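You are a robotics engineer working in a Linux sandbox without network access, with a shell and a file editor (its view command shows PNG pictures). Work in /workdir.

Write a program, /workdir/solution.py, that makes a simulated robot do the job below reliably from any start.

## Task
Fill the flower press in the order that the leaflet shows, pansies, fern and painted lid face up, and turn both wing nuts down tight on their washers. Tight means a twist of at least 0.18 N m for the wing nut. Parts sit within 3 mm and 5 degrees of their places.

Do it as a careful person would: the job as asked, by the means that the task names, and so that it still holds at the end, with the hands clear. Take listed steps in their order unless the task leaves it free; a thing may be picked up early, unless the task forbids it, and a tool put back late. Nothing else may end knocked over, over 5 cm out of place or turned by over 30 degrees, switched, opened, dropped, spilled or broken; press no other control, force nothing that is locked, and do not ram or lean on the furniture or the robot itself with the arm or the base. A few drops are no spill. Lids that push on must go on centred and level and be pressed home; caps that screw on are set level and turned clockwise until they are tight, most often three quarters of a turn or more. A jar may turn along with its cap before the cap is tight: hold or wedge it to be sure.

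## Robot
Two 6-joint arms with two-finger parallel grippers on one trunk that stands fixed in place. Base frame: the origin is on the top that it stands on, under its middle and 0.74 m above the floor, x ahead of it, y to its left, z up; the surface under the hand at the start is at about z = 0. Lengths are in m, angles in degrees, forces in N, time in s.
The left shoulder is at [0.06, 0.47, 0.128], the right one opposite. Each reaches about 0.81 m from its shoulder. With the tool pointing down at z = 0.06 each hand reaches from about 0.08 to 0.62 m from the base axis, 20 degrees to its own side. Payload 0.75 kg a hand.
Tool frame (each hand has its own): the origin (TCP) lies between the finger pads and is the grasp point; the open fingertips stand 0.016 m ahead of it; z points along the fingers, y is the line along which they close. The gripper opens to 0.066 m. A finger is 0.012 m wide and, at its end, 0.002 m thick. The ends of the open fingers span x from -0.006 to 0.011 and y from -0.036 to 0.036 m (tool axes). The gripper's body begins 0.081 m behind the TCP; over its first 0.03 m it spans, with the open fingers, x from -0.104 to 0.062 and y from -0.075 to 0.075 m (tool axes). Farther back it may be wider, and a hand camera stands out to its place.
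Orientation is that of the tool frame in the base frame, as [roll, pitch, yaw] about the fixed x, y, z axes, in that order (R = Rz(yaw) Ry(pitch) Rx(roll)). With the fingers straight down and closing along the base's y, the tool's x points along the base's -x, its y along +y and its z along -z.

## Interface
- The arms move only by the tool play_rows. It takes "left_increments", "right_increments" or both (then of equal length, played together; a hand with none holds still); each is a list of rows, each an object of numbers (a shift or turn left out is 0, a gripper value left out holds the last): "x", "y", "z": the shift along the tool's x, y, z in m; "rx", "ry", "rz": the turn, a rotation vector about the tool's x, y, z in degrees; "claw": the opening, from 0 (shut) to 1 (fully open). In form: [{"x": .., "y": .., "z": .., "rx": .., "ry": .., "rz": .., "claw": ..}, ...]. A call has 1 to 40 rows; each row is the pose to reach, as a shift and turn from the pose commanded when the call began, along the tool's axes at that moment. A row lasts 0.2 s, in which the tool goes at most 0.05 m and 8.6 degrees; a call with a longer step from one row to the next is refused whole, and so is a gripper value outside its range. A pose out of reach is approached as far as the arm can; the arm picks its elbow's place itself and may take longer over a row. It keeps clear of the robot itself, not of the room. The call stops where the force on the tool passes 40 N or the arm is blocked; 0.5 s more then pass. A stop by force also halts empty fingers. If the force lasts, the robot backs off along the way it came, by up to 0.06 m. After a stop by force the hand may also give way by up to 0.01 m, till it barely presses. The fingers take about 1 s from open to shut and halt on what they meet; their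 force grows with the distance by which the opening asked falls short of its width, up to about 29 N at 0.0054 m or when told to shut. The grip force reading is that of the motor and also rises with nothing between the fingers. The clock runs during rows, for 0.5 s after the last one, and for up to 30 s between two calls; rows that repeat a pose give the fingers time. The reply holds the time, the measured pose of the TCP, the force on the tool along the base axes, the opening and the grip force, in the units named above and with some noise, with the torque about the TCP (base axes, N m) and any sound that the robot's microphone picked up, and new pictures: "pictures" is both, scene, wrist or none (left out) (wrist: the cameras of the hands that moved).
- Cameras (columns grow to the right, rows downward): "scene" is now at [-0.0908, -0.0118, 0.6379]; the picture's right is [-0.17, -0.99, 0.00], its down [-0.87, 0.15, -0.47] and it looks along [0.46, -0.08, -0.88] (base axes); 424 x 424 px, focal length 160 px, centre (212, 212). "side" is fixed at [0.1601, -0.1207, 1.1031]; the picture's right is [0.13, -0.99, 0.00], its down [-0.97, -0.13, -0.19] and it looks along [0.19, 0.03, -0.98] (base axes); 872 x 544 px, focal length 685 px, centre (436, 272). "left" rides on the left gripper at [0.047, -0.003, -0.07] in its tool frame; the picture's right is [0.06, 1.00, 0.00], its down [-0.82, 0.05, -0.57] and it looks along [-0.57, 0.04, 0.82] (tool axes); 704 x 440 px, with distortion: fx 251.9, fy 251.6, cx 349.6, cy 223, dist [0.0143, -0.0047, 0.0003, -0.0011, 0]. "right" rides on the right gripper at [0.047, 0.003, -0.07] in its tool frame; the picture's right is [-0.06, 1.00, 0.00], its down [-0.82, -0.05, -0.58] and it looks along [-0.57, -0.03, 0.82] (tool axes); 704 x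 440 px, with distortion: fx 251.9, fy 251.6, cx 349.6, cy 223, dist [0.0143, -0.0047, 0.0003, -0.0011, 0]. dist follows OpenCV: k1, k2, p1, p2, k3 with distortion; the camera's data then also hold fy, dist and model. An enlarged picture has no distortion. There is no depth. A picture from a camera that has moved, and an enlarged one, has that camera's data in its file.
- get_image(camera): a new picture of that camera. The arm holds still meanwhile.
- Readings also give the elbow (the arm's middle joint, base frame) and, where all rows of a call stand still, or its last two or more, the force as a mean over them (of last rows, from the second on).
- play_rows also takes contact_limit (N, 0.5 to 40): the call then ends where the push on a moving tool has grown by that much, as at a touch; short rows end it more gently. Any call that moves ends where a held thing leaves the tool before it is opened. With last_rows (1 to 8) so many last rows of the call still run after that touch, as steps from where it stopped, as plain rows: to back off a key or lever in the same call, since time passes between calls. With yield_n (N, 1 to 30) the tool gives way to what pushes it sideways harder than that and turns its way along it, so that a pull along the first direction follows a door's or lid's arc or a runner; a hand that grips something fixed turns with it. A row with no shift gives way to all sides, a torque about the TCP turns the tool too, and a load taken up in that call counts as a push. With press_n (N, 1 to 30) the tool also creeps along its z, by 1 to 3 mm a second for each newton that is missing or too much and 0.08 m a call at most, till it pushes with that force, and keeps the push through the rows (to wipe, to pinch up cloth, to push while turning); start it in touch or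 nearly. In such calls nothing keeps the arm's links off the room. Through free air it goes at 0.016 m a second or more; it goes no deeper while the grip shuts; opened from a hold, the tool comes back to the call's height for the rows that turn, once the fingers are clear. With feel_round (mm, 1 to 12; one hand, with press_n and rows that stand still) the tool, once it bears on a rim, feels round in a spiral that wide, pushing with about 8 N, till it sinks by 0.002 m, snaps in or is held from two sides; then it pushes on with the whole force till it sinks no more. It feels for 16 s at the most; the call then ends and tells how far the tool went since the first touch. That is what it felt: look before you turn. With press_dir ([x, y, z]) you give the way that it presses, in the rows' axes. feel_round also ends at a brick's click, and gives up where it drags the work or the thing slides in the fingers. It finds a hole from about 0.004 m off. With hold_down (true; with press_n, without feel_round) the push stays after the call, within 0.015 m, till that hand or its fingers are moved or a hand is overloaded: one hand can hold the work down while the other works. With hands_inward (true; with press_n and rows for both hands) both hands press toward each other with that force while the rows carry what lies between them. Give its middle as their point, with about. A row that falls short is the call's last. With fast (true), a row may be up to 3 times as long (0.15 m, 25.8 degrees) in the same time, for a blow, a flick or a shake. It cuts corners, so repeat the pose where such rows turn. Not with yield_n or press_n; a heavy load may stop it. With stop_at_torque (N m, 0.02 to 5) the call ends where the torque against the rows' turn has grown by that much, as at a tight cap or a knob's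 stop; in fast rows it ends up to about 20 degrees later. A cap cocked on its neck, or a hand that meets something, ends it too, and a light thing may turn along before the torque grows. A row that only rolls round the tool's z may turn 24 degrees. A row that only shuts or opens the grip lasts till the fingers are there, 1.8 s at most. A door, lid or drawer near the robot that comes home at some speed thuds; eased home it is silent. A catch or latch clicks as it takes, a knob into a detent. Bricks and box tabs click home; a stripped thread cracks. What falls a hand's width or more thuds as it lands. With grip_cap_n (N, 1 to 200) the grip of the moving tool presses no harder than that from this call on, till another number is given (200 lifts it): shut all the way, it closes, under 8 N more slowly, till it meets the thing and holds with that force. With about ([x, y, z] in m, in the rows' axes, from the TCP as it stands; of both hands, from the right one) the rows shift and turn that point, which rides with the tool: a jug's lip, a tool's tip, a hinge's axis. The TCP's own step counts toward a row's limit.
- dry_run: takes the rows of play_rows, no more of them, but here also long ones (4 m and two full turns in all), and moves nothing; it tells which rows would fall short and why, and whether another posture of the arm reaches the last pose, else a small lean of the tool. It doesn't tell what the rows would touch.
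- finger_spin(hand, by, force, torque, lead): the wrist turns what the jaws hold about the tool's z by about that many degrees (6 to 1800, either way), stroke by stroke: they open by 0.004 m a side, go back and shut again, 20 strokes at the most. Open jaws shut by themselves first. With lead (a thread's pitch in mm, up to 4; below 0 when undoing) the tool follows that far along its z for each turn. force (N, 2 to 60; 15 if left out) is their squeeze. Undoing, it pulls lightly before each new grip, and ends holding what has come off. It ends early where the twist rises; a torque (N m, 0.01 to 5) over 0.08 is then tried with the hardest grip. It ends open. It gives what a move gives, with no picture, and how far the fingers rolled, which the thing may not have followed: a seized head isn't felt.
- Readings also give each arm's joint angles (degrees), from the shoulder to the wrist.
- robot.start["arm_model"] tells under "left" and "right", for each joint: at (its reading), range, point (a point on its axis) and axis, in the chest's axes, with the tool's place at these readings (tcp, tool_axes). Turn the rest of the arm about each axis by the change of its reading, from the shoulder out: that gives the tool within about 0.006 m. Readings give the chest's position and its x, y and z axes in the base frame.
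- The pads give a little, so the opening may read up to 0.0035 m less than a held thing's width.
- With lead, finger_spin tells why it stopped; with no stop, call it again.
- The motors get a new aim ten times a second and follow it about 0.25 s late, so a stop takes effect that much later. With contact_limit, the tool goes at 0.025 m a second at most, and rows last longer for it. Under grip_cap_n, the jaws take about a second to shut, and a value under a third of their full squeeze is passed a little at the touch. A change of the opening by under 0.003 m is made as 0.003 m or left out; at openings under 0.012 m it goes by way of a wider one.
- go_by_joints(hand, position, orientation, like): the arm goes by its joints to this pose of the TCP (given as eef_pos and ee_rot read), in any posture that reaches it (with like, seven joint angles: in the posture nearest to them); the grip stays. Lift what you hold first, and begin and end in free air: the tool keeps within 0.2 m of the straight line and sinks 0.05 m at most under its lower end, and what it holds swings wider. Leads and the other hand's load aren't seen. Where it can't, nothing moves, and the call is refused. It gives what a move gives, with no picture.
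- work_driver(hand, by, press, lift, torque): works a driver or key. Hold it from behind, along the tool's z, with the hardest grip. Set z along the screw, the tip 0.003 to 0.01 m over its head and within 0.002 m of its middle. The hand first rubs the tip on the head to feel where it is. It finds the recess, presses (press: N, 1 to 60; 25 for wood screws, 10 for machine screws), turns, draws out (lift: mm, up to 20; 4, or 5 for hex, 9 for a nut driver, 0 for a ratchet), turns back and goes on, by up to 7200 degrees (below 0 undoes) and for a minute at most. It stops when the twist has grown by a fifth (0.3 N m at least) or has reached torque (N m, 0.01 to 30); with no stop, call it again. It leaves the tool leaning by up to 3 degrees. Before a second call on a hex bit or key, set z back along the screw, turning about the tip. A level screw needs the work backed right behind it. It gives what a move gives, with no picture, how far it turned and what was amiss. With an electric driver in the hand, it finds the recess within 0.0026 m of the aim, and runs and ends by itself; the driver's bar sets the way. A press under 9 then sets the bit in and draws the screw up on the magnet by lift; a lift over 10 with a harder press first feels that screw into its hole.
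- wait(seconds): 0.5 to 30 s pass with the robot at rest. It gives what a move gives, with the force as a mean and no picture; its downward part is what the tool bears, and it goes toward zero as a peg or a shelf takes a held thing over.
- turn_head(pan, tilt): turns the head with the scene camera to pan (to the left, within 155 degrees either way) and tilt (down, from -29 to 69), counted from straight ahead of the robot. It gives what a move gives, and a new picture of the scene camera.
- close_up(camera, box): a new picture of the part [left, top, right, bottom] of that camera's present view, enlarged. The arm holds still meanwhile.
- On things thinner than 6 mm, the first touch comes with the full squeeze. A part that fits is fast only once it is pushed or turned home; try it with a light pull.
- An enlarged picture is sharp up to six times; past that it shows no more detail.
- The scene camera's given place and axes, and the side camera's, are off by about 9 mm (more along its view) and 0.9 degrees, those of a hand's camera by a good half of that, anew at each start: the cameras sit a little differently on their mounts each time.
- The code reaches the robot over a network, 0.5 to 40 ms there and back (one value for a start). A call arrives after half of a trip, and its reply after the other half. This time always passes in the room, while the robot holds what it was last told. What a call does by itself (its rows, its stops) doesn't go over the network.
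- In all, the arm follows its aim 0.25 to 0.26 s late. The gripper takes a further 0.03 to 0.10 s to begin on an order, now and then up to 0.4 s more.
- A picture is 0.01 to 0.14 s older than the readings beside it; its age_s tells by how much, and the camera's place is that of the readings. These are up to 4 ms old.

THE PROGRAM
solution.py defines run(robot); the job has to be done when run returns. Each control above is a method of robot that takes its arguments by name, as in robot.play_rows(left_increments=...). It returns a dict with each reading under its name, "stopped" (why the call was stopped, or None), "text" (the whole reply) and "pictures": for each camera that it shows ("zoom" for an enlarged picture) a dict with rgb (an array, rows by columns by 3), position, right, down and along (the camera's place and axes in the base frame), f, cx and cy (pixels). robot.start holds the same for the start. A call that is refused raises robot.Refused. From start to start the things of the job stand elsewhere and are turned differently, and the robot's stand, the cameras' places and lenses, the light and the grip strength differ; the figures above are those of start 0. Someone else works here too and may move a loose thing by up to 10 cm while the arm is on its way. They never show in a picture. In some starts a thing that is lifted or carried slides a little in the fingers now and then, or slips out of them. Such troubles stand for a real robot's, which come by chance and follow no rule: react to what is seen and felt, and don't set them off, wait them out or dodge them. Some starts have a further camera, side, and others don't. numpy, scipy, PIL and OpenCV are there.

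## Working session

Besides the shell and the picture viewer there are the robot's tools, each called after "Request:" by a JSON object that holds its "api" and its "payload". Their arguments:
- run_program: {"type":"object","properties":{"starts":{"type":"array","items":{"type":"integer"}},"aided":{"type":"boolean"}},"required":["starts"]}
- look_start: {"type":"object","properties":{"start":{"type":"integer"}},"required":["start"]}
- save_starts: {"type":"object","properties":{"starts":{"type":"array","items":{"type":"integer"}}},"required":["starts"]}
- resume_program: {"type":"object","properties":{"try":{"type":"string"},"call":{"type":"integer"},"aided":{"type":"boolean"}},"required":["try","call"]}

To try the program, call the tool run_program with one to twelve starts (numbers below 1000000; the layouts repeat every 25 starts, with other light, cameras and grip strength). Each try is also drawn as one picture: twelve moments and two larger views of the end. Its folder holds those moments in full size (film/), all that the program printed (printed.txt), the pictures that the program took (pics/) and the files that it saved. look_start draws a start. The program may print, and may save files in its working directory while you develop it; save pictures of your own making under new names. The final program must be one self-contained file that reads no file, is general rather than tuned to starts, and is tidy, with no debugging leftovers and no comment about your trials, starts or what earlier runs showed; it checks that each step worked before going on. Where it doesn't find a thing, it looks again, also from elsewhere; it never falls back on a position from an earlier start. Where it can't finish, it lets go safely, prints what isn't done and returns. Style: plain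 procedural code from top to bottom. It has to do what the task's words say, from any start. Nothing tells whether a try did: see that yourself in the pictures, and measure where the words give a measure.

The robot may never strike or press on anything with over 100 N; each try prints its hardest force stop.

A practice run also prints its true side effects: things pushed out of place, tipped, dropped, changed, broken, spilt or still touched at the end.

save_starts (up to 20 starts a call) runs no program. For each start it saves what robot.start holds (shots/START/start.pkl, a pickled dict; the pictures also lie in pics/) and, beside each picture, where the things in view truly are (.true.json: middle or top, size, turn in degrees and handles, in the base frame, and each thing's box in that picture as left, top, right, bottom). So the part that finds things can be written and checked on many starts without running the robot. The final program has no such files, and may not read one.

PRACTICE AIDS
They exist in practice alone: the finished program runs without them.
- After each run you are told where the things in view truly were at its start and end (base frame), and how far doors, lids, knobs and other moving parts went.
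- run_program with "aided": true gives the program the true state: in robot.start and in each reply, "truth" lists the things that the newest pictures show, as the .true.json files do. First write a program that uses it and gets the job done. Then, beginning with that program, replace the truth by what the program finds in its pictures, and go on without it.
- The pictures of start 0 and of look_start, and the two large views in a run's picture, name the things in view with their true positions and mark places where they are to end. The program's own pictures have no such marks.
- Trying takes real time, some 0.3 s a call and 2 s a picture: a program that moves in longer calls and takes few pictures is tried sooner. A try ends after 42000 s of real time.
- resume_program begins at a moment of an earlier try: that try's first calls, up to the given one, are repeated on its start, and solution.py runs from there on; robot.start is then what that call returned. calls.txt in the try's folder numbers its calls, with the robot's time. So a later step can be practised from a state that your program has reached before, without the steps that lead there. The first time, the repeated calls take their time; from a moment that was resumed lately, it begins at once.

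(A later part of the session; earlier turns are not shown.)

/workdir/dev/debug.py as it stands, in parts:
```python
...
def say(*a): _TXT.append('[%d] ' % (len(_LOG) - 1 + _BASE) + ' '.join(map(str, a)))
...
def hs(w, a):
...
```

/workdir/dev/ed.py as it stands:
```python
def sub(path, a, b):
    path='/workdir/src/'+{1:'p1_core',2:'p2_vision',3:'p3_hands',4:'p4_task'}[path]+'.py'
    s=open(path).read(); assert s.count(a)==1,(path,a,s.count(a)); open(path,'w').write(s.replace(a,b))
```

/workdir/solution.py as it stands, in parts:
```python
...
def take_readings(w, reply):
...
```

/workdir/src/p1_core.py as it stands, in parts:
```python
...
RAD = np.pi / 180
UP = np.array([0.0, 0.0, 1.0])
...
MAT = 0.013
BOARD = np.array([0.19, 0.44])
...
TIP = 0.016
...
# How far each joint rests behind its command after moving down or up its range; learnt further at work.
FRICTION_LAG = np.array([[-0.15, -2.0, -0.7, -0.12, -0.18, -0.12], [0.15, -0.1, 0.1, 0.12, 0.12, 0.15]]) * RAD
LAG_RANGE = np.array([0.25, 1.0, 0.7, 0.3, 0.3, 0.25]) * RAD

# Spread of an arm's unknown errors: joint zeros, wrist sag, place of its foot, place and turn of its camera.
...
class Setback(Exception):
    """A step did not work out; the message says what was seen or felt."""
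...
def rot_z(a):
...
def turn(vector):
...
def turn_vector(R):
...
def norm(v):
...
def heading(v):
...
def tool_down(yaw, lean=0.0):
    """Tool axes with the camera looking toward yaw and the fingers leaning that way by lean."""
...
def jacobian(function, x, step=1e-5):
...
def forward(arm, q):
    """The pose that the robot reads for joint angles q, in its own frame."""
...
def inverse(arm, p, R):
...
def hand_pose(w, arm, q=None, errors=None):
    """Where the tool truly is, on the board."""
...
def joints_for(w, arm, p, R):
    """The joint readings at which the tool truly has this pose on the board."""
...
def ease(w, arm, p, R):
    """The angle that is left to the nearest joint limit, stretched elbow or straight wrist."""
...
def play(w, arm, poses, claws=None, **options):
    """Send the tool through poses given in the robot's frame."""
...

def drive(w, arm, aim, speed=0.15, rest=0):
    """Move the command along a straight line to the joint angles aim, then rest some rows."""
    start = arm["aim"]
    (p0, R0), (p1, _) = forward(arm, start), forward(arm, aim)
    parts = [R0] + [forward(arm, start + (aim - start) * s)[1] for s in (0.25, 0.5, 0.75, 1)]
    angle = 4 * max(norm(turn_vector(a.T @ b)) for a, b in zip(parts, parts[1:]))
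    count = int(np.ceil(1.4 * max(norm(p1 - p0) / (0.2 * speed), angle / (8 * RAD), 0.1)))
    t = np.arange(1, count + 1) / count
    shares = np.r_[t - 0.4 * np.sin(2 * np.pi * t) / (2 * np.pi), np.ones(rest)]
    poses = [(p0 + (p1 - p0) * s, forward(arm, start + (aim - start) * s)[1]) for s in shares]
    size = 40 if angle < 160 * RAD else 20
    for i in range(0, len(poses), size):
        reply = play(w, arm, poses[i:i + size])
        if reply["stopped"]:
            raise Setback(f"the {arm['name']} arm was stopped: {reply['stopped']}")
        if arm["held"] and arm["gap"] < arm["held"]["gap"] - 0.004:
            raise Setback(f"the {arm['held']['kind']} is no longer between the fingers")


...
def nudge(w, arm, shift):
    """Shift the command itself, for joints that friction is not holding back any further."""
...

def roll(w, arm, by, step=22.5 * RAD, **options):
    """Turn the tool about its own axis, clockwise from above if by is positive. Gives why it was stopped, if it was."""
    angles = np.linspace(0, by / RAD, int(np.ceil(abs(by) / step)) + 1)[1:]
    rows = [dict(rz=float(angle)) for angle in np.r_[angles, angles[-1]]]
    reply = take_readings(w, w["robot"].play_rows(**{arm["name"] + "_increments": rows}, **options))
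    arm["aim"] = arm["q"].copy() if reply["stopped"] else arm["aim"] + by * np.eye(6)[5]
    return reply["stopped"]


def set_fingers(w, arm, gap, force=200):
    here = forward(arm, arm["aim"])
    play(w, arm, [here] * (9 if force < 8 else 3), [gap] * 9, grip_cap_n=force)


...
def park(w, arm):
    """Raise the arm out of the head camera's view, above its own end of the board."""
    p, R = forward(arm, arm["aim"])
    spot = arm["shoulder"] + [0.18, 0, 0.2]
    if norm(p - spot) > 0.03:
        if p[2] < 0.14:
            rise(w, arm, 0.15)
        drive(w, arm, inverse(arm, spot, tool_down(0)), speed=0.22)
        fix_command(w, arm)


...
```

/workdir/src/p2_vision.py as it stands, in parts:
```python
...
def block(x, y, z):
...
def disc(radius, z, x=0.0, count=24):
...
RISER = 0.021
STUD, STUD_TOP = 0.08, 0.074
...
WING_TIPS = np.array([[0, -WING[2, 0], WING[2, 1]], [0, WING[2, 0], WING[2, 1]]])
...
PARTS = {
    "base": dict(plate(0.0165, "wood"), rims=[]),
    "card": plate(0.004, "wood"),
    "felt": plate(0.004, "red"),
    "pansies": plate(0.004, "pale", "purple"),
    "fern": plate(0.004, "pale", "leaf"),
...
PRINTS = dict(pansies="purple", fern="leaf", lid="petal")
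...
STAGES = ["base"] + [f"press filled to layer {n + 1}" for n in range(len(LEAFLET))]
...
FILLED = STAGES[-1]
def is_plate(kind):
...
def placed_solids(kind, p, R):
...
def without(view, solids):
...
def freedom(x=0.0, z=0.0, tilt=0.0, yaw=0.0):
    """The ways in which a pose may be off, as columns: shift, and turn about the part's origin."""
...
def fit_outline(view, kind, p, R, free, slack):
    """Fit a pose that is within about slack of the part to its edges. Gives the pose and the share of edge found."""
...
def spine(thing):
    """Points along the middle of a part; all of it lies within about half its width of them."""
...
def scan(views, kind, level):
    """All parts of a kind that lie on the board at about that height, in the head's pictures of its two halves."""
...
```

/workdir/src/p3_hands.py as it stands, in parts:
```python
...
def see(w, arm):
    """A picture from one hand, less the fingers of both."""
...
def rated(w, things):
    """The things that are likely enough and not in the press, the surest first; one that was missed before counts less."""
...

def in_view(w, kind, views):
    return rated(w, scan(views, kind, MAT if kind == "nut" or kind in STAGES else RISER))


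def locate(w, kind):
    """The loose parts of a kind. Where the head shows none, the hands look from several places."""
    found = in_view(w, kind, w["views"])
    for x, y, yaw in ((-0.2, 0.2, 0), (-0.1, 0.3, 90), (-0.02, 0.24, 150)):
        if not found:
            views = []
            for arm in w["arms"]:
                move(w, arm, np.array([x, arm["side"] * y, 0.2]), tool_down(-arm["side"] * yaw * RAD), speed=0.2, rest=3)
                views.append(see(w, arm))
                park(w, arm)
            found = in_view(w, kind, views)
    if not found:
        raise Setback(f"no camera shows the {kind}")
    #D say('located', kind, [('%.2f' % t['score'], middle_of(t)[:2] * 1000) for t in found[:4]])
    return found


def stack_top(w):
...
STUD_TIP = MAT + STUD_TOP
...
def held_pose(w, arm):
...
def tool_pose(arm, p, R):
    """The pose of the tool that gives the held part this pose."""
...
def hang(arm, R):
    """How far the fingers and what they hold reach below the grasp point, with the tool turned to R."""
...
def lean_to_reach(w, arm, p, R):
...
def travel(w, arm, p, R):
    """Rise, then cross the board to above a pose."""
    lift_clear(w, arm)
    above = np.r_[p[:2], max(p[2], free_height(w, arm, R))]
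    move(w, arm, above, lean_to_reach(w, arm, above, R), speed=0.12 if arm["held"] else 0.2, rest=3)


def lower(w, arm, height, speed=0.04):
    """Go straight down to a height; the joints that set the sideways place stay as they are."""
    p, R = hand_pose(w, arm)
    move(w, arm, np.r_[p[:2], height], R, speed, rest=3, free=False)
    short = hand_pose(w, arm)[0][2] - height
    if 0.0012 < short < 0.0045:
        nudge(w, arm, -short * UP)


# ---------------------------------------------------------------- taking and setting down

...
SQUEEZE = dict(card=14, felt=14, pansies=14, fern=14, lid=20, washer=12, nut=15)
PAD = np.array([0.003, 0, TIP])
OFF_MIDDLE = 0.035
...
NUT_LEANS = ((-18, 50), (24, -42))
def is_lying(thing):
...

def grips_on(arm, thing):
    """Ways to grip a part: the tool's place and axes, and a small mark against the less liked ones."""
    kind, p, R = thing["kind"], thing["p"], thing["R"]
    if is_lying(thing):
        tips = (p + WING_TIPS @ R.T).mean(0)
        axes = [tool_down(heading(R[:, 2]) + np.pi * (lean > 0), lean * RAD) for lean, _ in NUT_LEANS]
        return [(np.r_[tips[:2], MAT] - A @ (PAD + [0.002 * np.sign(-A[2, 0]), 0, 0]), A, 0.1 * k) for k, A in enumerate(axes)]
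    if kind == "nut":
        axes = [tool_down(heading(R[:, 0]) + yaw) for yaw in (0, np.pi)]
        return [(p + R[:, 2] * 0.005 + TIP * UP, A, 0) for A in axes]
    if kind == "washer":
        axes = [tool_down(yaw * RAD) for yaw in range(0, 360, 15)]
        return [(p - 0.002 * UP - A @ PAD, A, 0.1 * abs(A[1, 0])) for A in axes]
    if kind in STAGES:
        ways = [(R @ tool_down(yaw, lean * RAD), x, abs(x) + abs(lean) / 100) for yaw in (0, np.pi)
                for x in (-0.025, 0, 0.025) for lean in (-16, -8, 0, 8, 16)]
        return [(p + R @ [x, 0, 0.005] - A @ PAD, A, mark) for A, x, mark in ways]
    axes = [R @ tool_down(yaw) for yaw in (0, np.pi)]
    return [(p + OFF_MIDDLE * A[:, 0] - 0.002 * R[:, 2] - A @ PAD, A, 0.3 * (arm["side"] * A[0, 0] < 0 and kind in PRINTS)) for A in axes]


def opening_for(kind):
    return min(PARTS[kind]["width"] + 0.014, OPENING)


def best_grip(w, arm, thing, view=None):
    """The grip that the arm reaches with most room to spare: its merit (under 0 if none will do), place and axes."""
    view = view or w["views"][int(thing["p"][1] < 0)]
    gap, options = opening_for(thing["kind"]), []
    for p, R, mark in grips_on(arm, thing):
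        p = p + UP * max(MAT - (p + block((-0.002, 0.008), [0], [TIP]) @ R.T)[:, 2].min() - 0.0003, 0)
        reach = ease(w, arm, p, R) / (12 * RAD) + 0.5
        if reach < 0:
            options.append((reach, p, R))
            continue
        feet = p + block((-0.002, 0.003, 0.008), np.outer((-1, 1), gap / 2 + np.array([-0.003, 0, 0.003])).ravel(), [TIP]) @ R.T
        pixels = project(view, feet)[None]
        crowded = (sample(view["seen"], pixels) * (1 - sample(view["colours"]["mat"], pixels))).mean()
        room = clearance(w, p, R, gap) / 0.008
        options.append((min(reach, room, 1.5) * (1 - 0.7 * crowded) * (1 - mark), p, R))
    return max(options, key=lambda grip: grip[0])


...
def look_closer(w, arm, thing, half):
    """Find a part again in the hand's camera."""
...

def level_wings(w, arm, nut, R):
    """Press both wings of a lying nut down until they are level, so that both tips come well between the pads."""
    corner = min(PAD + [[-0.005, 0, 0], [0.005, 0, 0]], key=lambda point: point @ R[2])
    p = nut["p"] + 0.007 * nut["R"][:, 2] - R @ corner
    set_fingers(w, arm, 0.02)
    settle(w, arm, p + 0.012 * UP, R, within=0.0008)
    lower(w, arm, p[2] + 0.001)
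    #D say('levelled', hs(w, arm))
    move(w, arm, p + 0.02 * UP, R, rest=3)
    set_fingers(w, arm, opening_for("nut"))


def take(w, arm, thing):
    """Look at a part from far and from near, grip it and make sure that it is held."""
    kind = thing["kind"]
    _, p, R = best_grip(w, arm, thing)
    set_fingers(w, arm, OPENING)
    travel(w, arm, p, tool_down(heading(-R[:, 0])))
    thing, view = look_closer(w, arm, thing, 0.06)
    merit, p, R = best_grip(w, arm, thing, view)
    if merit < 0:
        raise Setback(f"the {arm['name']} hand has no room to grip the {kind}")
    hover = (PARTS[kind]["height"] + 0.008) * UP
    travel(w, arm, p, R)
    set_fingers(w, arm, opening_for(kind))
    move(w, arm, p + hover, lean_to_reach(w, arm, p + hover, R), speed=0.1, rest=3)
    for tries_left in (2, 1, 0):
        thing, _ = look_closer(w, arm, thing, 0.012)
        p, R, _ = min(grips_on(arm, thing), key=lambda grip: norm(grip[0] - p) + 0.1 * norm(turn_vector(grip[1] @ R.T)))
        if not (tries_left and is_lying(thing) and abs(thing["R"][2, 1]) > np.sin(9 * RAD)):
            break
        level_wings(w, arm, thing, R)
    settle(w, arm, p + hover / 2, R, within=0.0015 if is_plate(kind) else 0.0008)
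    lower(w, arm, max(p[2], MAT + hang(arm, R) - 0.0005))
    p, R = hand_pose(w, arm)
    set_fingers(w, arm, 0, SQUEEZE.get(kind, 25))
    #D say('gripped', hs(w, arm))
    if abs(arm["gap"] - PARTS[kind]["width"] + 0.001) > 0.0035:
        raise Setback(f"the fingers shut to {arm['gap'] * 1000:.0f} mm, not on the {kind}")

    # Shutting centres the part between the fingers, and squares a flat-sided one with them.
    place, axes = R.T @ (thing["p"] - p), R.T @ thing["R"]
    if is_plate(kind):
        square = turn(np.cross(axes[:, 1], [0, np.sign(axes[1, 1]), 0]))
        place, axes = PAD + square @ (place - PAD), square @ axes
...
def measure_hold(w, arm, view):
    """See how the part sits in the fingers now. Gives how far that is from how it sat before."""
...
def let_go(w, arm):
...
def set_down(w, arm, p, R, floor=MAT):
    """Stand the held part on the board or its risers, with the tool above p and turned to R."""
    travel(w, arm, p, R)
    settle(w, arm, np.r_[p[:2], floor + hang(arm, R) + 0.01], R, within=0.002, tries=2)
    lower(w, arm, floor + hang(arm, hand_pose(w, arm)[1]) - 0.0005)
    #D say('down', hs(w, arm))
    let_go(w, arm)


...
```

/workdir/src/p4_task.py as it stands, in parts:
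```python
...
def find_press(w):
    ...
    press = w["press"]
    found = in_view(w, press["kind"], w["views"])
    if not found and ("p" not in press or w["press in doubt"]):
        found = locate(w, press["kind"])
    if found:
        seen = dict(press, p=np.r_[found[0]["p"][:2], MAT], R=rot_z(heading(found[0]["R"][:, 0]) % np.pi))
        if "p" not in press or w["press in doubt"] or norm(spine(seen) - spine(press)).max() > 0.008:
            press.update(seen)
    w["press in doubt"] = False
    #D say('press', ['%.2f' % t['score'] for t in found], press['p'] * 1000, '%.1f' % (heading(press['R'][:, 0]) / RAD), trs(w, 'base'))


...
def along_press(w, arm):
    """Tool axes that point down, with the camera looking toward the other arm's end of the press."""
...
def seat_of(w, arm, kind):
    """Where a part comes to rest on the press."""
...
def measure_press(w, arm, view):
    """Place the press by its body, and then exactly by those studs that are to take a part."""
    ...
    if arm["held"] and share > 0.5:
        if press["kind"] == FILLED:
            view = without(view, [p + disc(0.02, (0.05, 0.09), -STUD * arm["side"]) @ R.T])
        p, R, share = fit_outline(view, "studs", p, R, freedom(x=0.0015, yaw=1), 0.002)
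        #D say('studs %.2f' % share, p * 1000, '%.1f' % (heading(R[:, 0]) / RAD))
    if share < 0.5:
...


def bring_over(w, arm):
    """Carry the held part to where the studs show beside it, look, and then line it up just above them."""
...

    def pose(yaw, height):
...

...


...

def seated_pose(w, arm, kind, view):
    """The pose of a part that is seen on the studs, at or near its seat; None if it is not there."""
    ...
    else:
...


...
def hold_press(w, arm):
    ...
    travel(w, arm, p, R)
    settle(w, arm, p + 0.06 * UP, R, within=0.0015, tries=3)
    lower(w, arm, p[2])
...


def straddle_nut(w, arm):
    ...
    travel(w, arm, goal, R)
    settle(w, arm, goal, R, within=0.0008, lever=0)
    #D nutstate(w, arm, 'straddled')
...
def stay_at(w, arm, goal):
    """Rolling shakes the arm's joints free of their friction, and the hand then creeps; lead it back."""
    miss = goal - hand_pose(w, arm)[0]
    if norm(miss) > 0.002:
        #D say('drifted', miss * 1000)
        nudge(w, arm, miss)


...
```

```bash
cd /workdir; grep -h "^\[[0-9]*\] press" runs/02[78]*/dbg.txt | sed -E "s/^\[[0-9]+\] press (\[[^]]*\]).*/\1/" | sort | uniq -c | sort -k2 | awk '{printf "%s%s%s%s  ", $2,$3,$4,"x"$1}'; echo; for s in 0 2 5; do grep -B2 "neither" runs/028_start$s/dbg.txt | cut -c1-200; done; grep -h "straddled\|run down\|hub fr\|twisted\|not tight\|drifted\|seated nut" runs/028_start2/dbg.txt | cut -c1-230 | tail -32
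```

```text
['0.76','0.61']x8  ['0.77','0.61']x1  ['0.80']x2  ['0.81']x4  ['0.82']x10  ['0.86']x1  ['0.88']x1  ['0.89']x4  ['0.90']x5  ['0.91']x7  ['0.92']x17  ['0.93','0.58']x2  ['0.93']x10  ['0.94','0.60']x1  ['0.94','0.73','0.59']x1  ['0.94','0.78']x1  ['0.94']x9  ['0.95','0.71']x1  ['0.95']x6  ['0.96','0.59']x2  ['0.96','0.66']x1  ['0.96','0.70']x1  ['0.96','0.77']x1  ['0.96']x19  ['0.97','0.66']x1  ['0.97','0.67']x2  ['0.97','0.72']x1  ['0.97','0.73']x3  ['0.97','0.75']x2  ['0.97','0.76']x1  ['0.97','0.78']x1  ['0.97']x12  ['0.98','0.70']x1  ['0.98','0.71']x1  ['0.98','0.73']x1  ['0.98','0.74']x1  ['0.98','0.75']x5  ['0.98','0.76']x5  ['0.98']x15  ['0.99']x13  []x5  
[769] press ['0.88'] [-142.5  139.2   13. ] 88.4 | [-143.8  142.2   50. ] y89 t0
[769] located nut [('0.80', array([-110.7,  230.9])), ('0.76', array([-147.6, -156. ]))]
[769] SETBACK neither hand can grip the nut where it lies
[513] press ['0.92'] [-143.5  124.7   13. ] 89.8 | [-142.7  123.7   50. ] y-90 t0
[513] located washer [('0.94', array([-118.2,  211.7])), ('0.86', array([-69.1, -98. ]))]
[513] SETBACK neither hand can grip the washer where it lies
[662] press ['0.93'] [-147.1   93.6   13. ] 89.0 | [-145.8   94.6   50. ] y-91 t0
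[662] located nut [('0.81', array([-113.2,  183.9])), ('0.80', array([-120.6, -127. ]))]
[662] SETBACK neither hand can grip the nut where it lies
[658] run down l p[-142.1  201.5   95. ] yaw-107.1 z[-0.5  0.7] gap19.3 gf0.0 F[ 0.9 -2.6  0.4] T[0.13, 0.02, -0.05] q5 40 | [-141.8  202.7   83. ] y-87 t0 | [-143.7  122.7   50. ] y-91 t0
[665] seated nut 0.97 0.71 [-0.5  1.9  2.1] [-0.  0.] | [-141.8  202.7   83. ] y-87 t0
[669] straddled l p[-142.2  204.8   93.8] yaw93.0 z[-0.1  0. ] gap50.4 gf0.2 F[ 0.9 -2.3  2.8] T[0.0, 0.03, 0.01] q5 -160 | [-141.8  202.7   83. ] y-87 t0 | [-143.7  122.7   50. ] y-91 t0
[671] run down l p[-140.5  205.7   93. ] yaw38.1 z[-0.   0.2] gap17.6 gf0.2 F[ 0.3 -0.5 -0.3] T[-0.17, -0.05, 0.05] q5 -105 | [-143.8  202.7   83. ] y-115 t0 | [-144.7  122.7   50. ] y-91 t0
[678] seated nut 0.96 0.71 [-0.6  1.2  0.5] [-0.1  0.1] | [-143.8  202.7   83. ] y-115 t0
[680] straddled l p[-143.2  204.4   93.1] yaw65.3 z[-0.2  0. ] gap49.8 gf0.0 F[ 0.5 -1.3  4.1] T[0.29, 0.04, -0.02] q5 -132 | [-143.8  202.7   83. ] y-115 t0 | [-144.7  122.7   50. ] y-91 t0
[684] drifted [ 0.6 -1.5  3.4]
[686] hub friction 0.03 l p[-143.   205.3   92.8] yaw65.6 z[-0.2  0.5] gap12.8 gf32.7 F[-1.   2.9  2. ] T[0.17, 0.04, 0.02] q5 -132 | [-143.8  202.7   83. ] y-115 t0 | [-144.7  122.7   50. ] y-91 t0
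[691] twisted [0.0, 0.03, -0.03, 0.27, 0.32, 0.36] l p[-141.2  204.3   93.2] yaw17.3 z[-0.1  0.3] gap12.6 gf32.9 F[-1.4  6.2 -0.6] T[-0.23, -0.03, 0.39] q5 -84 | [-144.8  203.7   83. ] y-131 t0 | [-145.7  123.7   50. ] y-91 t0
[733] seated nut 0.81 0.78 [0.8 0.7 6.9] [ 0.1 -0.1] | [-144.6   44.7   89. ] y49 t0
[751] seated nut 0.82 0.77 [-1.1  0.3  4.1] [ 0. -0.] | [-144.6   44.7   89. ] y49 t0
[753] straddled r p[-146.2   44.7   94.8] yaw-131.4 z[ 0.  -0.1] gap48.9 gf0.1 F[1.2 1.7 3.5] T[-0.13, 0.13, 0.0] q5 -157 | [-144.6   44.7   89. ] y49 t0 | [-143.7  124.7   50. ] y-91 t0
[757] drifted [-0.4  1.4  2.9]
[762] drifted [0.8 1.4 1.5]
[771] drifted [-2.1  0.1 -0.3]
[784] drifted [ 1.  -0.1  2.3]
[797] run down r p[-144.9   45.1   93.6] yaw172.9 z[-0.2 -0.9] gap47.7 gf0.1 F[-1.2 -2.1 -0.6] T[0.29, -0.15, -0.02] q5 -102 | [-146.6   43.7   84. ] y-12 t0 | [-144.7  123.7   50. ] y-91 t0
[804] seated nut 0.90 0.65 [-0.9 -0.5  0.6] [-0.  -0.1] | [-145.6   43.7   84. ] y-12 t0
[806] straddled r p[-147.3   44.4   95.3] yaw168.5 z[0.1 0.2] gap49.8 gf0.1 F[0.2 2.5 4.4] T[-0.27, 0.09, 0.03] q5 -97 | [-145.6   43.7   84. ] y-12 t0 | [-144.7  123.7   50. ] y-91 t0
[810] drifted [1.5 1.  2.6]
[812] hub friction 0.03 r p[-148.1   44.6   93. ] yaw169.0 z[-0.1 -0.4] gap12.8 gf32.9 F[-4.1 -7.6  0.1] T[0.28, 0.01, 0.05] q5 -97 | [-146.6   43.7   84. ] y-12 t0 | [-144.7  123.7   50. ] y-91 t0
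[838] not tight [0.0, 0.01, 0.03, -0.02, 0.02, -0.0, 0.04, 0.06, 0.09, 0.04, 0.05, 0.01, 0.02, 0.05, 0.07, 0.03, 0.04, 0.01, 0.08, 0.01, 0.09, 0.02, 0.02, 0.01, -0.0, 0.05, 0.04] r p[-146.8   42.9   92.4] yaw-90.7 z[-0.2 -0.9] gap
[846] seated nut 0.93 0.73 [-0.9 -0.8  0.6] [-0.1 -0. ] | [-146.6   43.7   83. ] y89 t0
[851] straddled r p[-146.3   45.3   95.9] yaw88.5 z[ 0.  -0.1] gap49.8 gf0.1 F[-1.2 -1.8 -5.6] T[0.19, 0.03, -0.02] q5 -17 | [-146.6   43.7   83. ] y89 t0 | [-144.7  123.7   50. ] y-91 t0
[855] drifted [-1.2 -0.7 -3.5]
[857] hub friction 0.02 r p[-145.7   46.5   96.1] yaw88.5 z[0.3 0.5] gap12.6 gf32.7 F[ 5.1 13.2 -0.4] T[-0.28, 0.19, 0.01] q5 -17 | [-145.6   43.7   83. ] y89 t0 | [-144.7  123.7   50. ] y-91 t0
[875] not tight [0.0, 0.09, 0.1, 0.07, 0.06, 0.09, 0.09, -0.06, 0.11, 0.05, 0.06, 0.18, 0.2, 0.23, 0.2, 0.25, 0.25, 0.33, 0.27] r p[-145.6   43.    97. ] yaw-90.3 z[0.3 0.2] gap12.4 gf32.7 F[-1.5 -4.8  0.1] T[0.04, -0.01, 0.29] q5
[883] seated nut 0.91 0.71 [-0.8 -1.1  0.6] [-0.1 -0. ] | [-145.6   44.7   82. ] y-59 t0
[887] straddled r p[-145.7   44.6   93.3] yaw121.6 z[ 0.  -0.2] gap50.4 gf0.2 F[-3.4 -7.8 -0.4] T[-0.08, -0.03, -0.01] q5 -50 | [-145.6   44.7   82. ] y-59 t0 | [-143.7  124.7   50. ] y-91 t0
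[891] drifted [-1.6  0.4  1.3]
[893] hub friction 0.01 r p[-145.5   45.3   93.8] yaw121.4 z[-0.  -0.3] gap12.8 gf32.8 F[-2.6 -5.4  1.4] T[0.18, -0.14, -0.02] q5 -50 | [-145.6   44.7   82. ] y-59 t0 | [-143.7  124.7   50. ] y-91 t0
[901] twisted [0.0, 0.05, 0.06, 0.31, 0.3, 0.36, 0.3, 0.37, 0.38] r p[-146.2   45.7   93.8] yaw43.1 z[ 0.  -0.5] gap12.8 gf33.3 F[-3.3 -9.7  0.2] T[0.2, 0.01, 0.39] q5 28 | [-147.6   44.7   83. ] y-103 t0 | [-145.7  124.7   50. ] 
```

```bash
cd /workdir; cp -r src dev/src_028; cat > dev/patch1.py <<'EOF'
import sys; sys.path.insert(0,'dev')
from ed import sub
import re
def between(n,a,b,new):
    path='/workdir/src/'+{1:'p1_core',2:'p2_vision',3:'p3_hands',4:'p4_task'}[n]+'.py'
    s=open(path).read(); i=s.index(a); j=s.index(b,i); open(path,'w').write(s[:i]+new+s[j:])
sub(1,'''FRICTION_LAG = np.array([[-0.15, -2.0, -0.7, -0.12, -0.18, -0.12], [0.15, -0.1, 0.1, 0.12, 0.12, 0.15]]) * RAD
LAG_RANGE = np.array([0.25, 1.0, 0.7, 0.3, 0.3, 0.25]) * RAD
''','''FRICTION_LAG = np.array([[-0.12, -2.2, -0.7, -0.1, -0.17, -0.12], [0.12, -0.15, 0.0, 0.1, 0.17, 0.12]]) * RAD
LAG_RANGE = np.array([0.3, 1.0, 0.7, 0.35, 0.45, 0.4]) * RAD
SHOULDER, ELBOW = np.eye(6)[1:3]
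''')
between(1,'def drive(','def roll(','''def line(arm, start, end, speed):
    """Poses along the straight line between two sets of joint angles, easing in and out."""
    (p0, R0), (p1, _) = forward(arm, start), forward(arm, end)
    parts = [R0] + [forward(arm, start + (end - start) * s)[1] for s in (0.25, 0.5, 0.75, 1)]
    angle = 4 * max(norm(turn_vector(a.T @ b)) for a, b in zip(parts, parts[1:]))
    count = int(np.ceil(1.4 * max(norm(p1 - p0) / (0.2 * speed), angle / (8 * RAD), 0.1)))
    t = np.arange(1, count + 1) / count
    return [(p0 + (p1 - p0) * s, forward(arm, start + (end - start) * s)[1]) for s in t - 0.4 * np.sin(2 * np.pi * t) / (2 * np.pi)]


def drive(w, arm, poses):
    """Play any number of poses, and watch for stops and for the loss of what is held."""
    for i in range(0, len(poses), 24):
        reply = play(w, arm, poses[i:i + 24])
        if reply["stopped"]:
            raise Setback(f"the {arm['name']} arm was stopped: {reply['stopped']}")
        if arm["held"] and arm["gap"] < arm["held"]["gap"] - 0.004:
            raise Setback(f"the {arm['held']['kind']} is no longer between the fingers")


def eased(arm, q, aim):
    """The command aim, but with shoulder and elbow amid their friction at the angles q, where they do not creep."""
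    return np.where(SHOULDER + ELBOW, q + arm["lag"].mean(0), aim)


def step_joints(w, arm, goal, speed=0.15, rest=3, free=True):
    """Take up each joint's friction lag, then go straight to goal. In free air, ease off there and learn the lag."""
    need = goal - arm["q"]
    moving = abs(need) > 0.06 * RAD
    way = ((need > 0).astype(int), np.arange(6))
    idle = eased(arm, arm["q"], arm["aim"])
    taut, aim = (np.where(moving, q + arm["lag"][way], idle) for q in (arm["q"], goal))
    poses = line(arm, arm["aim"], taut, 0.23) + line(arm, taut, aim, speed) + [forward(arm, aim)] * rest
    drive(w, arm, poses + [forward(arm, eased(arm, goal, aim))] * (free and rest > 0))
    if free and rest > 0:
        seen = np.clip(aim - arm["q"], FRICTION_LAG[way] - LAG_RANGE, FRICTION_LAG[way] + LAG_RANGE)
        arm["lag"][way] += moving * 0.4 * (seen - arm["lag"][way])


def reach(w, arm, p, R):
    if ease(w, arm, p, R) < -8 * RAD:
        raise Setback(f"the {arm['name']} arm does not reach {np.round(p, 3)}")
    return joints_for(w, arm, p, R)


def move(w, arm, p, R, speed=0.15, rest=3):
    step_joints(w, arm, reach(w, arm, p, R), speed, rest)


def dipped(w, arm, q, height):
    """The joint angles q, with the shoulder alone turned until the grasp point is at that height."""
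    for _ in range(3):
        q = q + SHOULDER * (hand_pose(w, arm, q)[0][2] - height) / norm((forward(arm, q)[0] - arm["shoulder"])[:2])
    return q


def settle(w, arm, p, R, above, within, lever=0.03, slant=1.5 * RAD, tries=14):
    """Come to rest above a pose, so that a dip of the shoulder takes points within lever of the fingertips that close to theirs.

    Small misses are corrected by the wrist alone, which may slant the tool so much. Gives whether it got close enough.
    """
    def misses(q):
        now, axes = hand_pose(w, arm, dipped(w, arm, q, p[2]))
        return np.r_[(now + TIP * axes[:, 2] - p - TIP * R[:, 2])[:2], turn_vector(axes @ R.T)]

    hover = dipped(w, arm, reach(w, arm, p, R), p[2] + above)
    for count in range(tries + 1):
        miss, J = jacobian(misses, arm["q"])
        level = -0.002 < hand_pose(w, arm)[0][2] - p[2] - above < 0.003
        if level and norm(miss[2:4]) < slant and np.hypot(norm(miss[:2]), lever * miss[4]) < within * (1 + count / 14):
            #D if within < 0.001: say('settled', count, miss[:2] * 1000, miss[2:] / RAD)
            return True
        goal = arm["q"] - np.r_[0, 0, 0, np.linalg.lstsq(J[[0, 1, 4], 3:], miss[[0, 1, 4]], rcond=None)[0]]
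        if norm(miss[:2]) > 0.01 or norm(misses(goal)[2:4]) > 0.7 * slant:
            goal = hover
        if count < tries:
            step_joints(w, arm, goal if level else dipped(w, arm, goal, p[2] + above), 0.1)
    #D say('unsettled', miss[:2] * 1000, miss[2:] / RAD)
    return False


def lower(w, arm, height):
    """Go down to a height: a short way by the shoulder alone, which keeps the line-up, and else straight."""
    p, R = hand_pose(w, arm)
    goal = dipped(w, arm, arm["q"], height) if p[2] - height < 0.02 else reach(w, arm, np.r_[p[:2], height], R)
    step_joints(w, arm, goal, 0.04, free=False)
    if 0.0012 < hand_pose(w, arm)[0][2] - height < 0.0045:
        drive(w, arm, [forward(arm, arm["aim"] + dipped(w, arm, arm["q"], height) - arm["q"])] * 4)


''')
sub(1,'''def set_fingers(w, arm, gap, force=200):
    here = forward(arm, arm["aim"])
    play(w, arm, [here] * (9 if force < 8 else 3), [gap] * 9, grip_cap_n=force)
''','''def set_fingers(w, arm, gap, force=200, bearing_down=False):
    here = forward(arm, arm["aim"] if bearing_down else eased(arm, arm["q"], arm["aim"]))
    play(w, arm, [here] * 3, [gap] * 3, grip_cap_n=force)
''')
sub(1,'drive(w, arm, inverse(arm, spot, tool_down(0)), speed=0.22)','drive(w, arm, line(arm, arm["aim"], inverse(arm, spot, tool_down(0)), 0.22))')
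# hands
sub(3,'''def in_view(w, kind, views):
    return rated(w, scan(views, kind, MAT if kind == "nut" or kind in STAGES else RISER))
''','''def press_solids(w):
    """The press as far as it is filled, with room round its studs for what sits on them."""
    press = w["press"]
    radius = 0.02 if press["kind"] == FILLED else 0.004
    posts = [press["p"] + disc(radius, (0.05, 0.085), x) @ press["R"].T for x in (-STUD, STUD)]
    return placed_solids(press["kind"], press["p"], press["R"]) + posts


def in_view(w, kind, views):
    if kind in STAGES:
        return rated(w, [thing for thing in scan(views, kind, MAT) if (abs(thing["p"][:2]) < BOARD).all()])
    return rated(w, scan([without(view, press_solids(w)) for view in views], kind, MAT if kind == "nut" else RISER))
''')
sub(3,', speed=0.2, rest=3)\n                views',', speed=0.2)\n                views')
sub(3,'speed=0.12 if arm["held"] else 0.2, rest=3)','speed=0.12 if arm["held"] else 0.2)')
between(3,'def lower(w','# ---------------------------------------------------------------- taking','')
between(3,'def grips_on(','def opening_for','''def grips_on(arm, thing):
    """Ways to grip a part: the tool's place and axes, and a small mark against the less liked ones."""
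    kind, p, R = thing["kind"], thing["p"], thing["R"]
    if is_lying(thing):
        # It rests on its hub and one wing, and the hand slants with the wings so as not to squeeze them out.
        slant = np.sign(R[2, 1]) * np.clip(abs(R[2, 1]) - 5 * RAD, 0, 12 * RAD)
        axes = [turn(slant * np.cross(R[:, 1], UP)) @ tool_down(heading(R[:, 2]) + np.pi * (lean > 0), lean * RAD) for lean, _ in NUT_LEANS]
        tips = (p + WING_TIPS @ R.T).mean(0)
        grips = [(np.r_[tips[:2], MAT] - A @ (PAD + [0.002 * np.sign(-A[2, 0]), 0, 0]), A, 0.1 * k) for k, A in enumerate(axes)]
    elif kind == "nut":
        axes = [tool_down(heading(R[:, 0]) + yaw) for yaw in (0, np.pi)]
        grips = [(p + R[:, 2] * 0.005 + TIP * UP, A, 0) for A in axes]
    elif kind == "washer":
        axes = [tool_down(yaw * RAD) for yaw in range(0, 360, 15)]
        grips = [(p - 0.002 * UP - A @ PAD, A, 0.1 * abs(A[1, 0])) for A in axes]
    elif kind in STAGES:
        ways = [(R @ tool_down(yaw, lean * RAD), x, abs(x) + abs(lean) / 100) for yaw in (0, np.pi)
                for x in (-0.025, 0, 0.025) for lean in (-16, -8, 0, 8, 16)]
        grips = [(p + R @ [x, 0, 0.005] - A @ PAD, A, mark) for A, x, mark in ways]
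    else:
        axes = [R @ tool_down(yaw) for yaw in (0, np.pi)]
        grips = [(p + OFF_MIDDLE * A[:, 0] - 0.002 * R[:, 2] - A @ PAD, A, 0.3 * (arm["side"] * A[0, 0] < 0 and kind in PRINTS)) for A in axes]
    ends = block((-0.002, 0.008), np.array([-0.5, 0.5]) * PARTS[kind]["width"], [TIP])
    return [(np.r_[p[:2], max(p[2], MAT - (ends @ A[2]).min())], A, mark) for p, A, mark in grips]


''')
sub(3,'''        p = p + UP * max(MAT - (p + block((-0.002, 0.008), [0], [TIP]) @ R.T)[:, 2].min() - 0.0003, 0)
        reach = ease(w, arm, p, R) / (12 * RAD) + 0.5
        if reach < 0:
            options.append((reach, p, R))''','''        spare = ease(w, arm, p, R) / (12 * RAD) + 0.5
        if spare < 0:
            options.append((spare, p, R))''')
sub(3,'min(reach, room, 1.5)','min(spare, room, 1.5)')
between(3,'def level_wings(','def take(','')
between(3,'    move(w, arm, p + hover, lean_to_reach','    #D say(\'gripped\'','''    move(w, arm, p + hover, lean_to_reach(w, arm, p + hover, R), speed=0.1)
    thing, _ = look_closer(w, arm, thing, 0.012)
    p, R, _ = min(grips_on(arm, thing), key=lambda grip: norm(grip[0] - p) + 0.1 * norm(turn_vector(grip[1] @ R.T)))
    settle(w, arm, p, R, min(hover[2] / 2 + 0.002, 0.012), within=0.0012 if is_plate(kind) else 0.0007)
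    lower(w, arm, p[2] - 0.002 * is_lying(thing))
    set_fingers(w, arm, 0, SQUEEZE.get(kind, 25), bearing_down=is_lying(thing))
    p, R = hand_pose(w, arm)
''')
sub(3,'''    settle(w, arm, np.r_[p[:2], floor + hang(arm, R) + 0.01], R, within=0.002, tries=2)
    lower(w, arm, floor + hang(arm, hand_pose(w, arm)[1]) - 0.0005)
''','''    settle(w, arm, np.r_[p[:2], floor + hang(arm, R)], R, 0.01, within=0.002, tries=3)
    lower(w, arm, floor + hang(arm, R) + (0.001 if arm["held"]["kind"] == "nut" else 0))
''')
# task
sub(4,'''    found = in_view(w, press["kind"], w["views"])
    if not found and ("p" not in press or w["press in doubt"]):
        found = locate(w, press["kind"])
''','''    found = in_view(w, press["kind"], w["views"])
    unsure, w["press in doubt"] = "p" not in press or w["press in doubt"], False
    if unsure and not found:
        found = locate(w, press["kind"])
''')
sub(4,'''        if "p" not in press or w["press in doubt"] or norm(spine(seen) - spine(press)).max() > 0.008:
            press.update(seen)
    w["press in doubt"] = False
''','''        if unsure or norm(spine(seen) - spine(press)).max() > 0.008:
            press.update(seen)
''')
sub(4,'''        if press["kind"] == FILLED:
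            view = without(view, [p + disc(0.02, (0.05, 0.09), -STUD * arm["side"]) @ R.T])
        p, R, share = fit_outline(view, "studs", p, R, freedom(x=0.0015, yaw=1), 0.002)
''','''        free = freedom(x=0.002, yaw=press["kind"] != FILLED)
        if press["kind"] == FILLED:
            view = without(view, [p + disc(0.02, (0.05, 0.09), -STUD * arm["side"]) @ R.T])
        guesses = p + block(np.linspace(-0.004, 0.004, 5), (-0.002, 0, 0.002), [0]) @ R.T
        p, R, _ = max((fit_outline(view, "studs", guess, R, free, 0.0015) for guess in guesses), key=lambda fit: fit[2])
        p, R, share = fit_outline(view, "studs", p, R, free, 0.001)
''')
between(4,'def bring_over(','def seated_pose','''def over_studs(w, arm, height):
    """The pose of the tool that has the held part in line with the studs, with its underside at that height."""
    kind = arm["held"]["kind"]
    poses = [tool_pose(arm, np.r_[seat_of(w, arm, kind)[:2], height], w["press"]["R"] @ rot_z(yaw * RAD))
             for yaw in range(0, 360, 180 if is_plate(kind) else 5)]
    return max(poses, key=lambda pose: pose[1][:, 0] @ along_press(w, arm)[:, 0])


def bring_over(w, arm):
    """Carry the held part to where the studs show beside it, look, and then line it up just above them."""
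    kind = arm["held"]["kind"]
    p, R = over_studs(w, arm, STUD_TIP + 0.012)
    travel(w, arm, p + R @ dict(washer=[-0.03, 0, 0], nut=[0.04, 0, 0]).get(kind, [0.02, 0.047 * arm["side"], 0]), R)
    view = see(w, arm)
    measure_hold(w, arm, view)
    measure_press(w, arm, view)
    for _ in range(3):
        travel(w, arm, *over_studs(w, arm, STUD_TIP))
        if measure_hold(w, arm, see(w, arm)) < 0.003:
            p, R = over_studs(w, arm, STUD_TIP - 0.001)
            if settle(w, arm, p, R, 0.007, within=0.0005, lever=0.08 * is_plate(kind), slant=(2.5 if kind == "washer" else 1.5) * RAD):
                #D say('over', hs(w, arm), held_pose(w, arm)[0] * 1000, '%.1f' % (heading(held_pose(w, arm)[1][:, 0]) / RAD))
                return
    raise Setback(f"the {kind} does not stay in line with the studs")


def slide_down(w, arm, height):
    """Lower the held part until its underside is at that height."""
    lower(w, arm, hand_pose(w, arm)[0][2] + height - held_pose(w, arm)[0][2])
    #D say('slid', hs(w, arm), held_pose(w, arm)[0] * 1000, '%.1f' % (heading(held_pose(w, arm)[1][:, 0]) / RAD))


def thread_on(w, arm):
    """Pass the held part over the studs and let it go: a layer or washer at its seat, a nut once its thread has caught."""
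    kind = arm["held"]["kind"]
    for _ in range(3 if is_plate(kind) else 1):
        bring_over(w, arm)
        w["in doubt"] = (arm, kind)
        slide_down(w, arm, STUD_TIP - 0.007)
        if measure_hold(w, arm, see(w, arm)) < 0.0025 and held_pose(w, arm)[0][2] < STUD_TIP - 0.004:
            if kind == "nut":
                roll(w, arm, min(130 * RAD, 170 * RAD - arm["q"][5]), step=8 * RAD, stop_at_torque=0.15)
            else:
                slide_down(w, arm, stack_top(w) + 0.003)
            return let_go(w, arm)
    raise Setback(f"the {kind} does not go onto the studs")


''')
sub(4,'settle(w, arm, p + 0.06 * UP, R, within=0.0015, tries=3)','settle(w, arm, p + 0.06 * UP, R, 0, within=0.0015, tries=4)')
sub(4,'settle(w, arm, goal, R, within=0.0008, lever=0)','settle(w, arm, goal, R, 0, within=0.0008, lever=0)')
sub(4,'''    """Rolling shakes the arm's joints free of their friction, and the hand then creeps; lead it back."""
    miss = goal - hand_pose(w, arm)[0]
    if norm(miss) > 0.002:
        #D say('drifted', miss * 1000)
        nudge(w, arm, miss)
''','''    """Rolling shakes the arm's joints free of their friction, and the hand may then creep; lead it back."""
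    p, R = hand_pose(w, arm)
    if norm(goal - p) > 0.002:
        #D say('drifted', (goal - p) * 1000)
        settle(w, arm, goal, tool_down(heading(-R[:, 0])), 0, within=0.0015, lever=0, tries=3)
''')
EOF
python3 dev/patch1.py; grep -n "nudge\|free=\|rest=" src/*.py
```

```text
src/p1_core.py:226:def step_joints(w, arm, goal, speed=0.15, rest=3, free=True):
src/p1_core.py:246:def move(w, arm, p, R, speed=0.15, rest=3):
src/p1_core.py:286:    step_joints(w, arm, goal, 0.04, free=False)
src/p1_core.py:334:        step_joints(w, arm, joints_for(w, arm, goal, R), 0.1, rest=0)
src/p1_core.py:521:        move(w, arm, np.array([x, side * y, z]), tool_down(-side * yaw * RAD, lean * RAD), speed=0.2, rest=6)
```

```bash
cd /workdir; cat >> dev/ed.py <<'EOF'
def between(n,a,b,new):
    path='/workdir/src/'+{1:'p1_core',2:'p2_vision',3:'p3_hands',4:'p4_task'}[n]+'.py'
    s=open(path).read(); assert s.count(a)==1,(a,s.count(a)); i=s.index(a); j=s.index(b,i); open(path,'w').write(s[:i]+new+s[j:])
EOF
cat > dev/patch2.py <<'EOF'
import sys; sys.path.insert(0,'dev')
from ed import sub, between
sub(1,'''    for i in range(0, len(poses), 24):
        reply = play(w, arm, poses[i:i + 24])
''','''    while poses:
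        turned = np.cumsum([0] + [norm(turn_vector(a[1].T @ b[1])) for a, b in zip(poses, poses[1:40])])
        count = np.searchsorted(turned, 150 * RAD)
        reply, poses = play(w, arm, poses[:count]), poses[count:]
''')
sub(1,'speed=0.15, rest=3, free=True','speed=0.15, rest=4, free=True')
sub(1,'def move(w, arm, p, R, speed=0.15, rest=3):\n    step_joints(w, arm, reach(w, arm, p, R), speed, rest)','def move(w, arm, p, R, speed=0.15, free=True):\n    step_joints(w, arm, reach(w, arm, p, R), speed, free=free)')
sub(1,', speed=0.2, rest=6)',', speed=0.2)\n        take_readings(w, w["robot"].wait(seconds=0.5))')
between(1,'def lower(','    if 0.0012 <','''def dip(w, arm, height):
    """Go down a short way by the shoulder alone; the other joints rest, and so the line-up is kept."""
    step_joints(w, arm, dipped(w, arm, arm["q"], height), 0.04, free=False)
''')
sub(3,'lower(w, arm, p[2] - 0.002','dip(w, arm, p[2] - 0.002')
sub(3,'lower(w, arm, floor','dip(w, arm, floor')
between(4,'def slide_down(','def thread_on','')
sub(4,'''    for _ in range(3 if is_plate(kind) else 1):
        bring_over(w, arm)
        w["in doubt"] = (arm, kind)
        slide_down(w, arm, STUD_TIP - 0.007)
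''','''    w["in doubt"] = (arm, kind)
    for _ in range(3 if is_plate(kind) else 1):
        bring_over(w, arm)
        dip(w, arm, over_studs(w, arm, STUD_TIP - 0.007)[0][2])
        #D say('dipped', hs(w, arm), held_pose(w, arm)[0] * 1000, '%.1f' % (heading(held_pose(w, arm)[1][:, 0]) / RAD))
''')
sub(4,'                slide_down(w, arm, stack_top(w) + 0.003)\n','''                move(w, arm, *over_studs(w, arm, stack_top(w) + 0.003), speed=0.04, free=False)
                #D say('slid', hs(w, arm), held_pose(w, arm)[0] * 1000, '%.1f' % (heading(held_pose(w, arm)[1][:, 0]) / RAD))
''')
sub(4,'nut=[0.04, 0, 0]','nut=[0.052, 0, 0]')
sub(4,'    lower(w, arm, p[2])\n','    move(w, arm, p, R, speed=0.04)\n')
# a last check of the first nut
sub(4,'''            steps.append((f"tighten the {arm['name']} wing nut", screw_down, (arm,)))
''','''            steps.append((f"tighten the {arm['name']} wing nut", screw_down, (arm,)))
    if w["fitted"][1].count("twist") < 2:
        steps.append(("make sure that the left wing nut has stayed tight", screw_down, (w["arms"][0],)))
''')
EOF
python3 dev/patch2.py; grep -n "lower(" src/*.py; python3 dev/build.py m0.py; python3 -m pyflakes solution.py 2>/dev/null | head; python3 -c "import solution"
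```

```text
(no output)
```

```bash
cd /workdir; ls; ls runs | tail -20; wc -l src/*.py solution.py; cat dev/build.py; cat dev/m0.py
```

```text
__pycache__
dev
pics
runs
shots
solution.py
src
start0
016_start4
017_start4
018_start4
019_start4
020_start4
021_start4
022_start4
023_start4
024_start4
025_start4
026_start4
027_start0
027_start4
027_start9
028_start0
028_start1
028_start2
028_start3
028_start5
028_start9
   601 src/p1_core.py
   332 src/p2_vision.py
   349 src/p3_hands.py
   398 src/p4_task.py
  1768 solution.py
  3448 total
"""build.py main.py [run_folder call]  -> development solution.py"""
import sys,glob,pickle,zlib,base64
src=''.join(open(f).read() for f in sorted(glob.glob('/workdir/src/p*.py')))
src=src.replace('#D ','')
state,base='',0
if len(sys.argv)>2:
    base=int(sys.argv[3]); M=pickle.loads(zlib.decompress(open(f'/workdir/runs/{sys.argv[2]}/log.pkl.z','rb').read()))[1]
    state=base64.b64encode(zlib.compress(M[base])).decode()
open('/workdir/solution.py','w').write(src+open('/workdir/dev/debug.py').read()+''.join(open('/workdir/dev/'+f).read() for f in sys.argv[1].split('+'))+f'\n_BASE={base}\n_STATE={state!r}\n')
```

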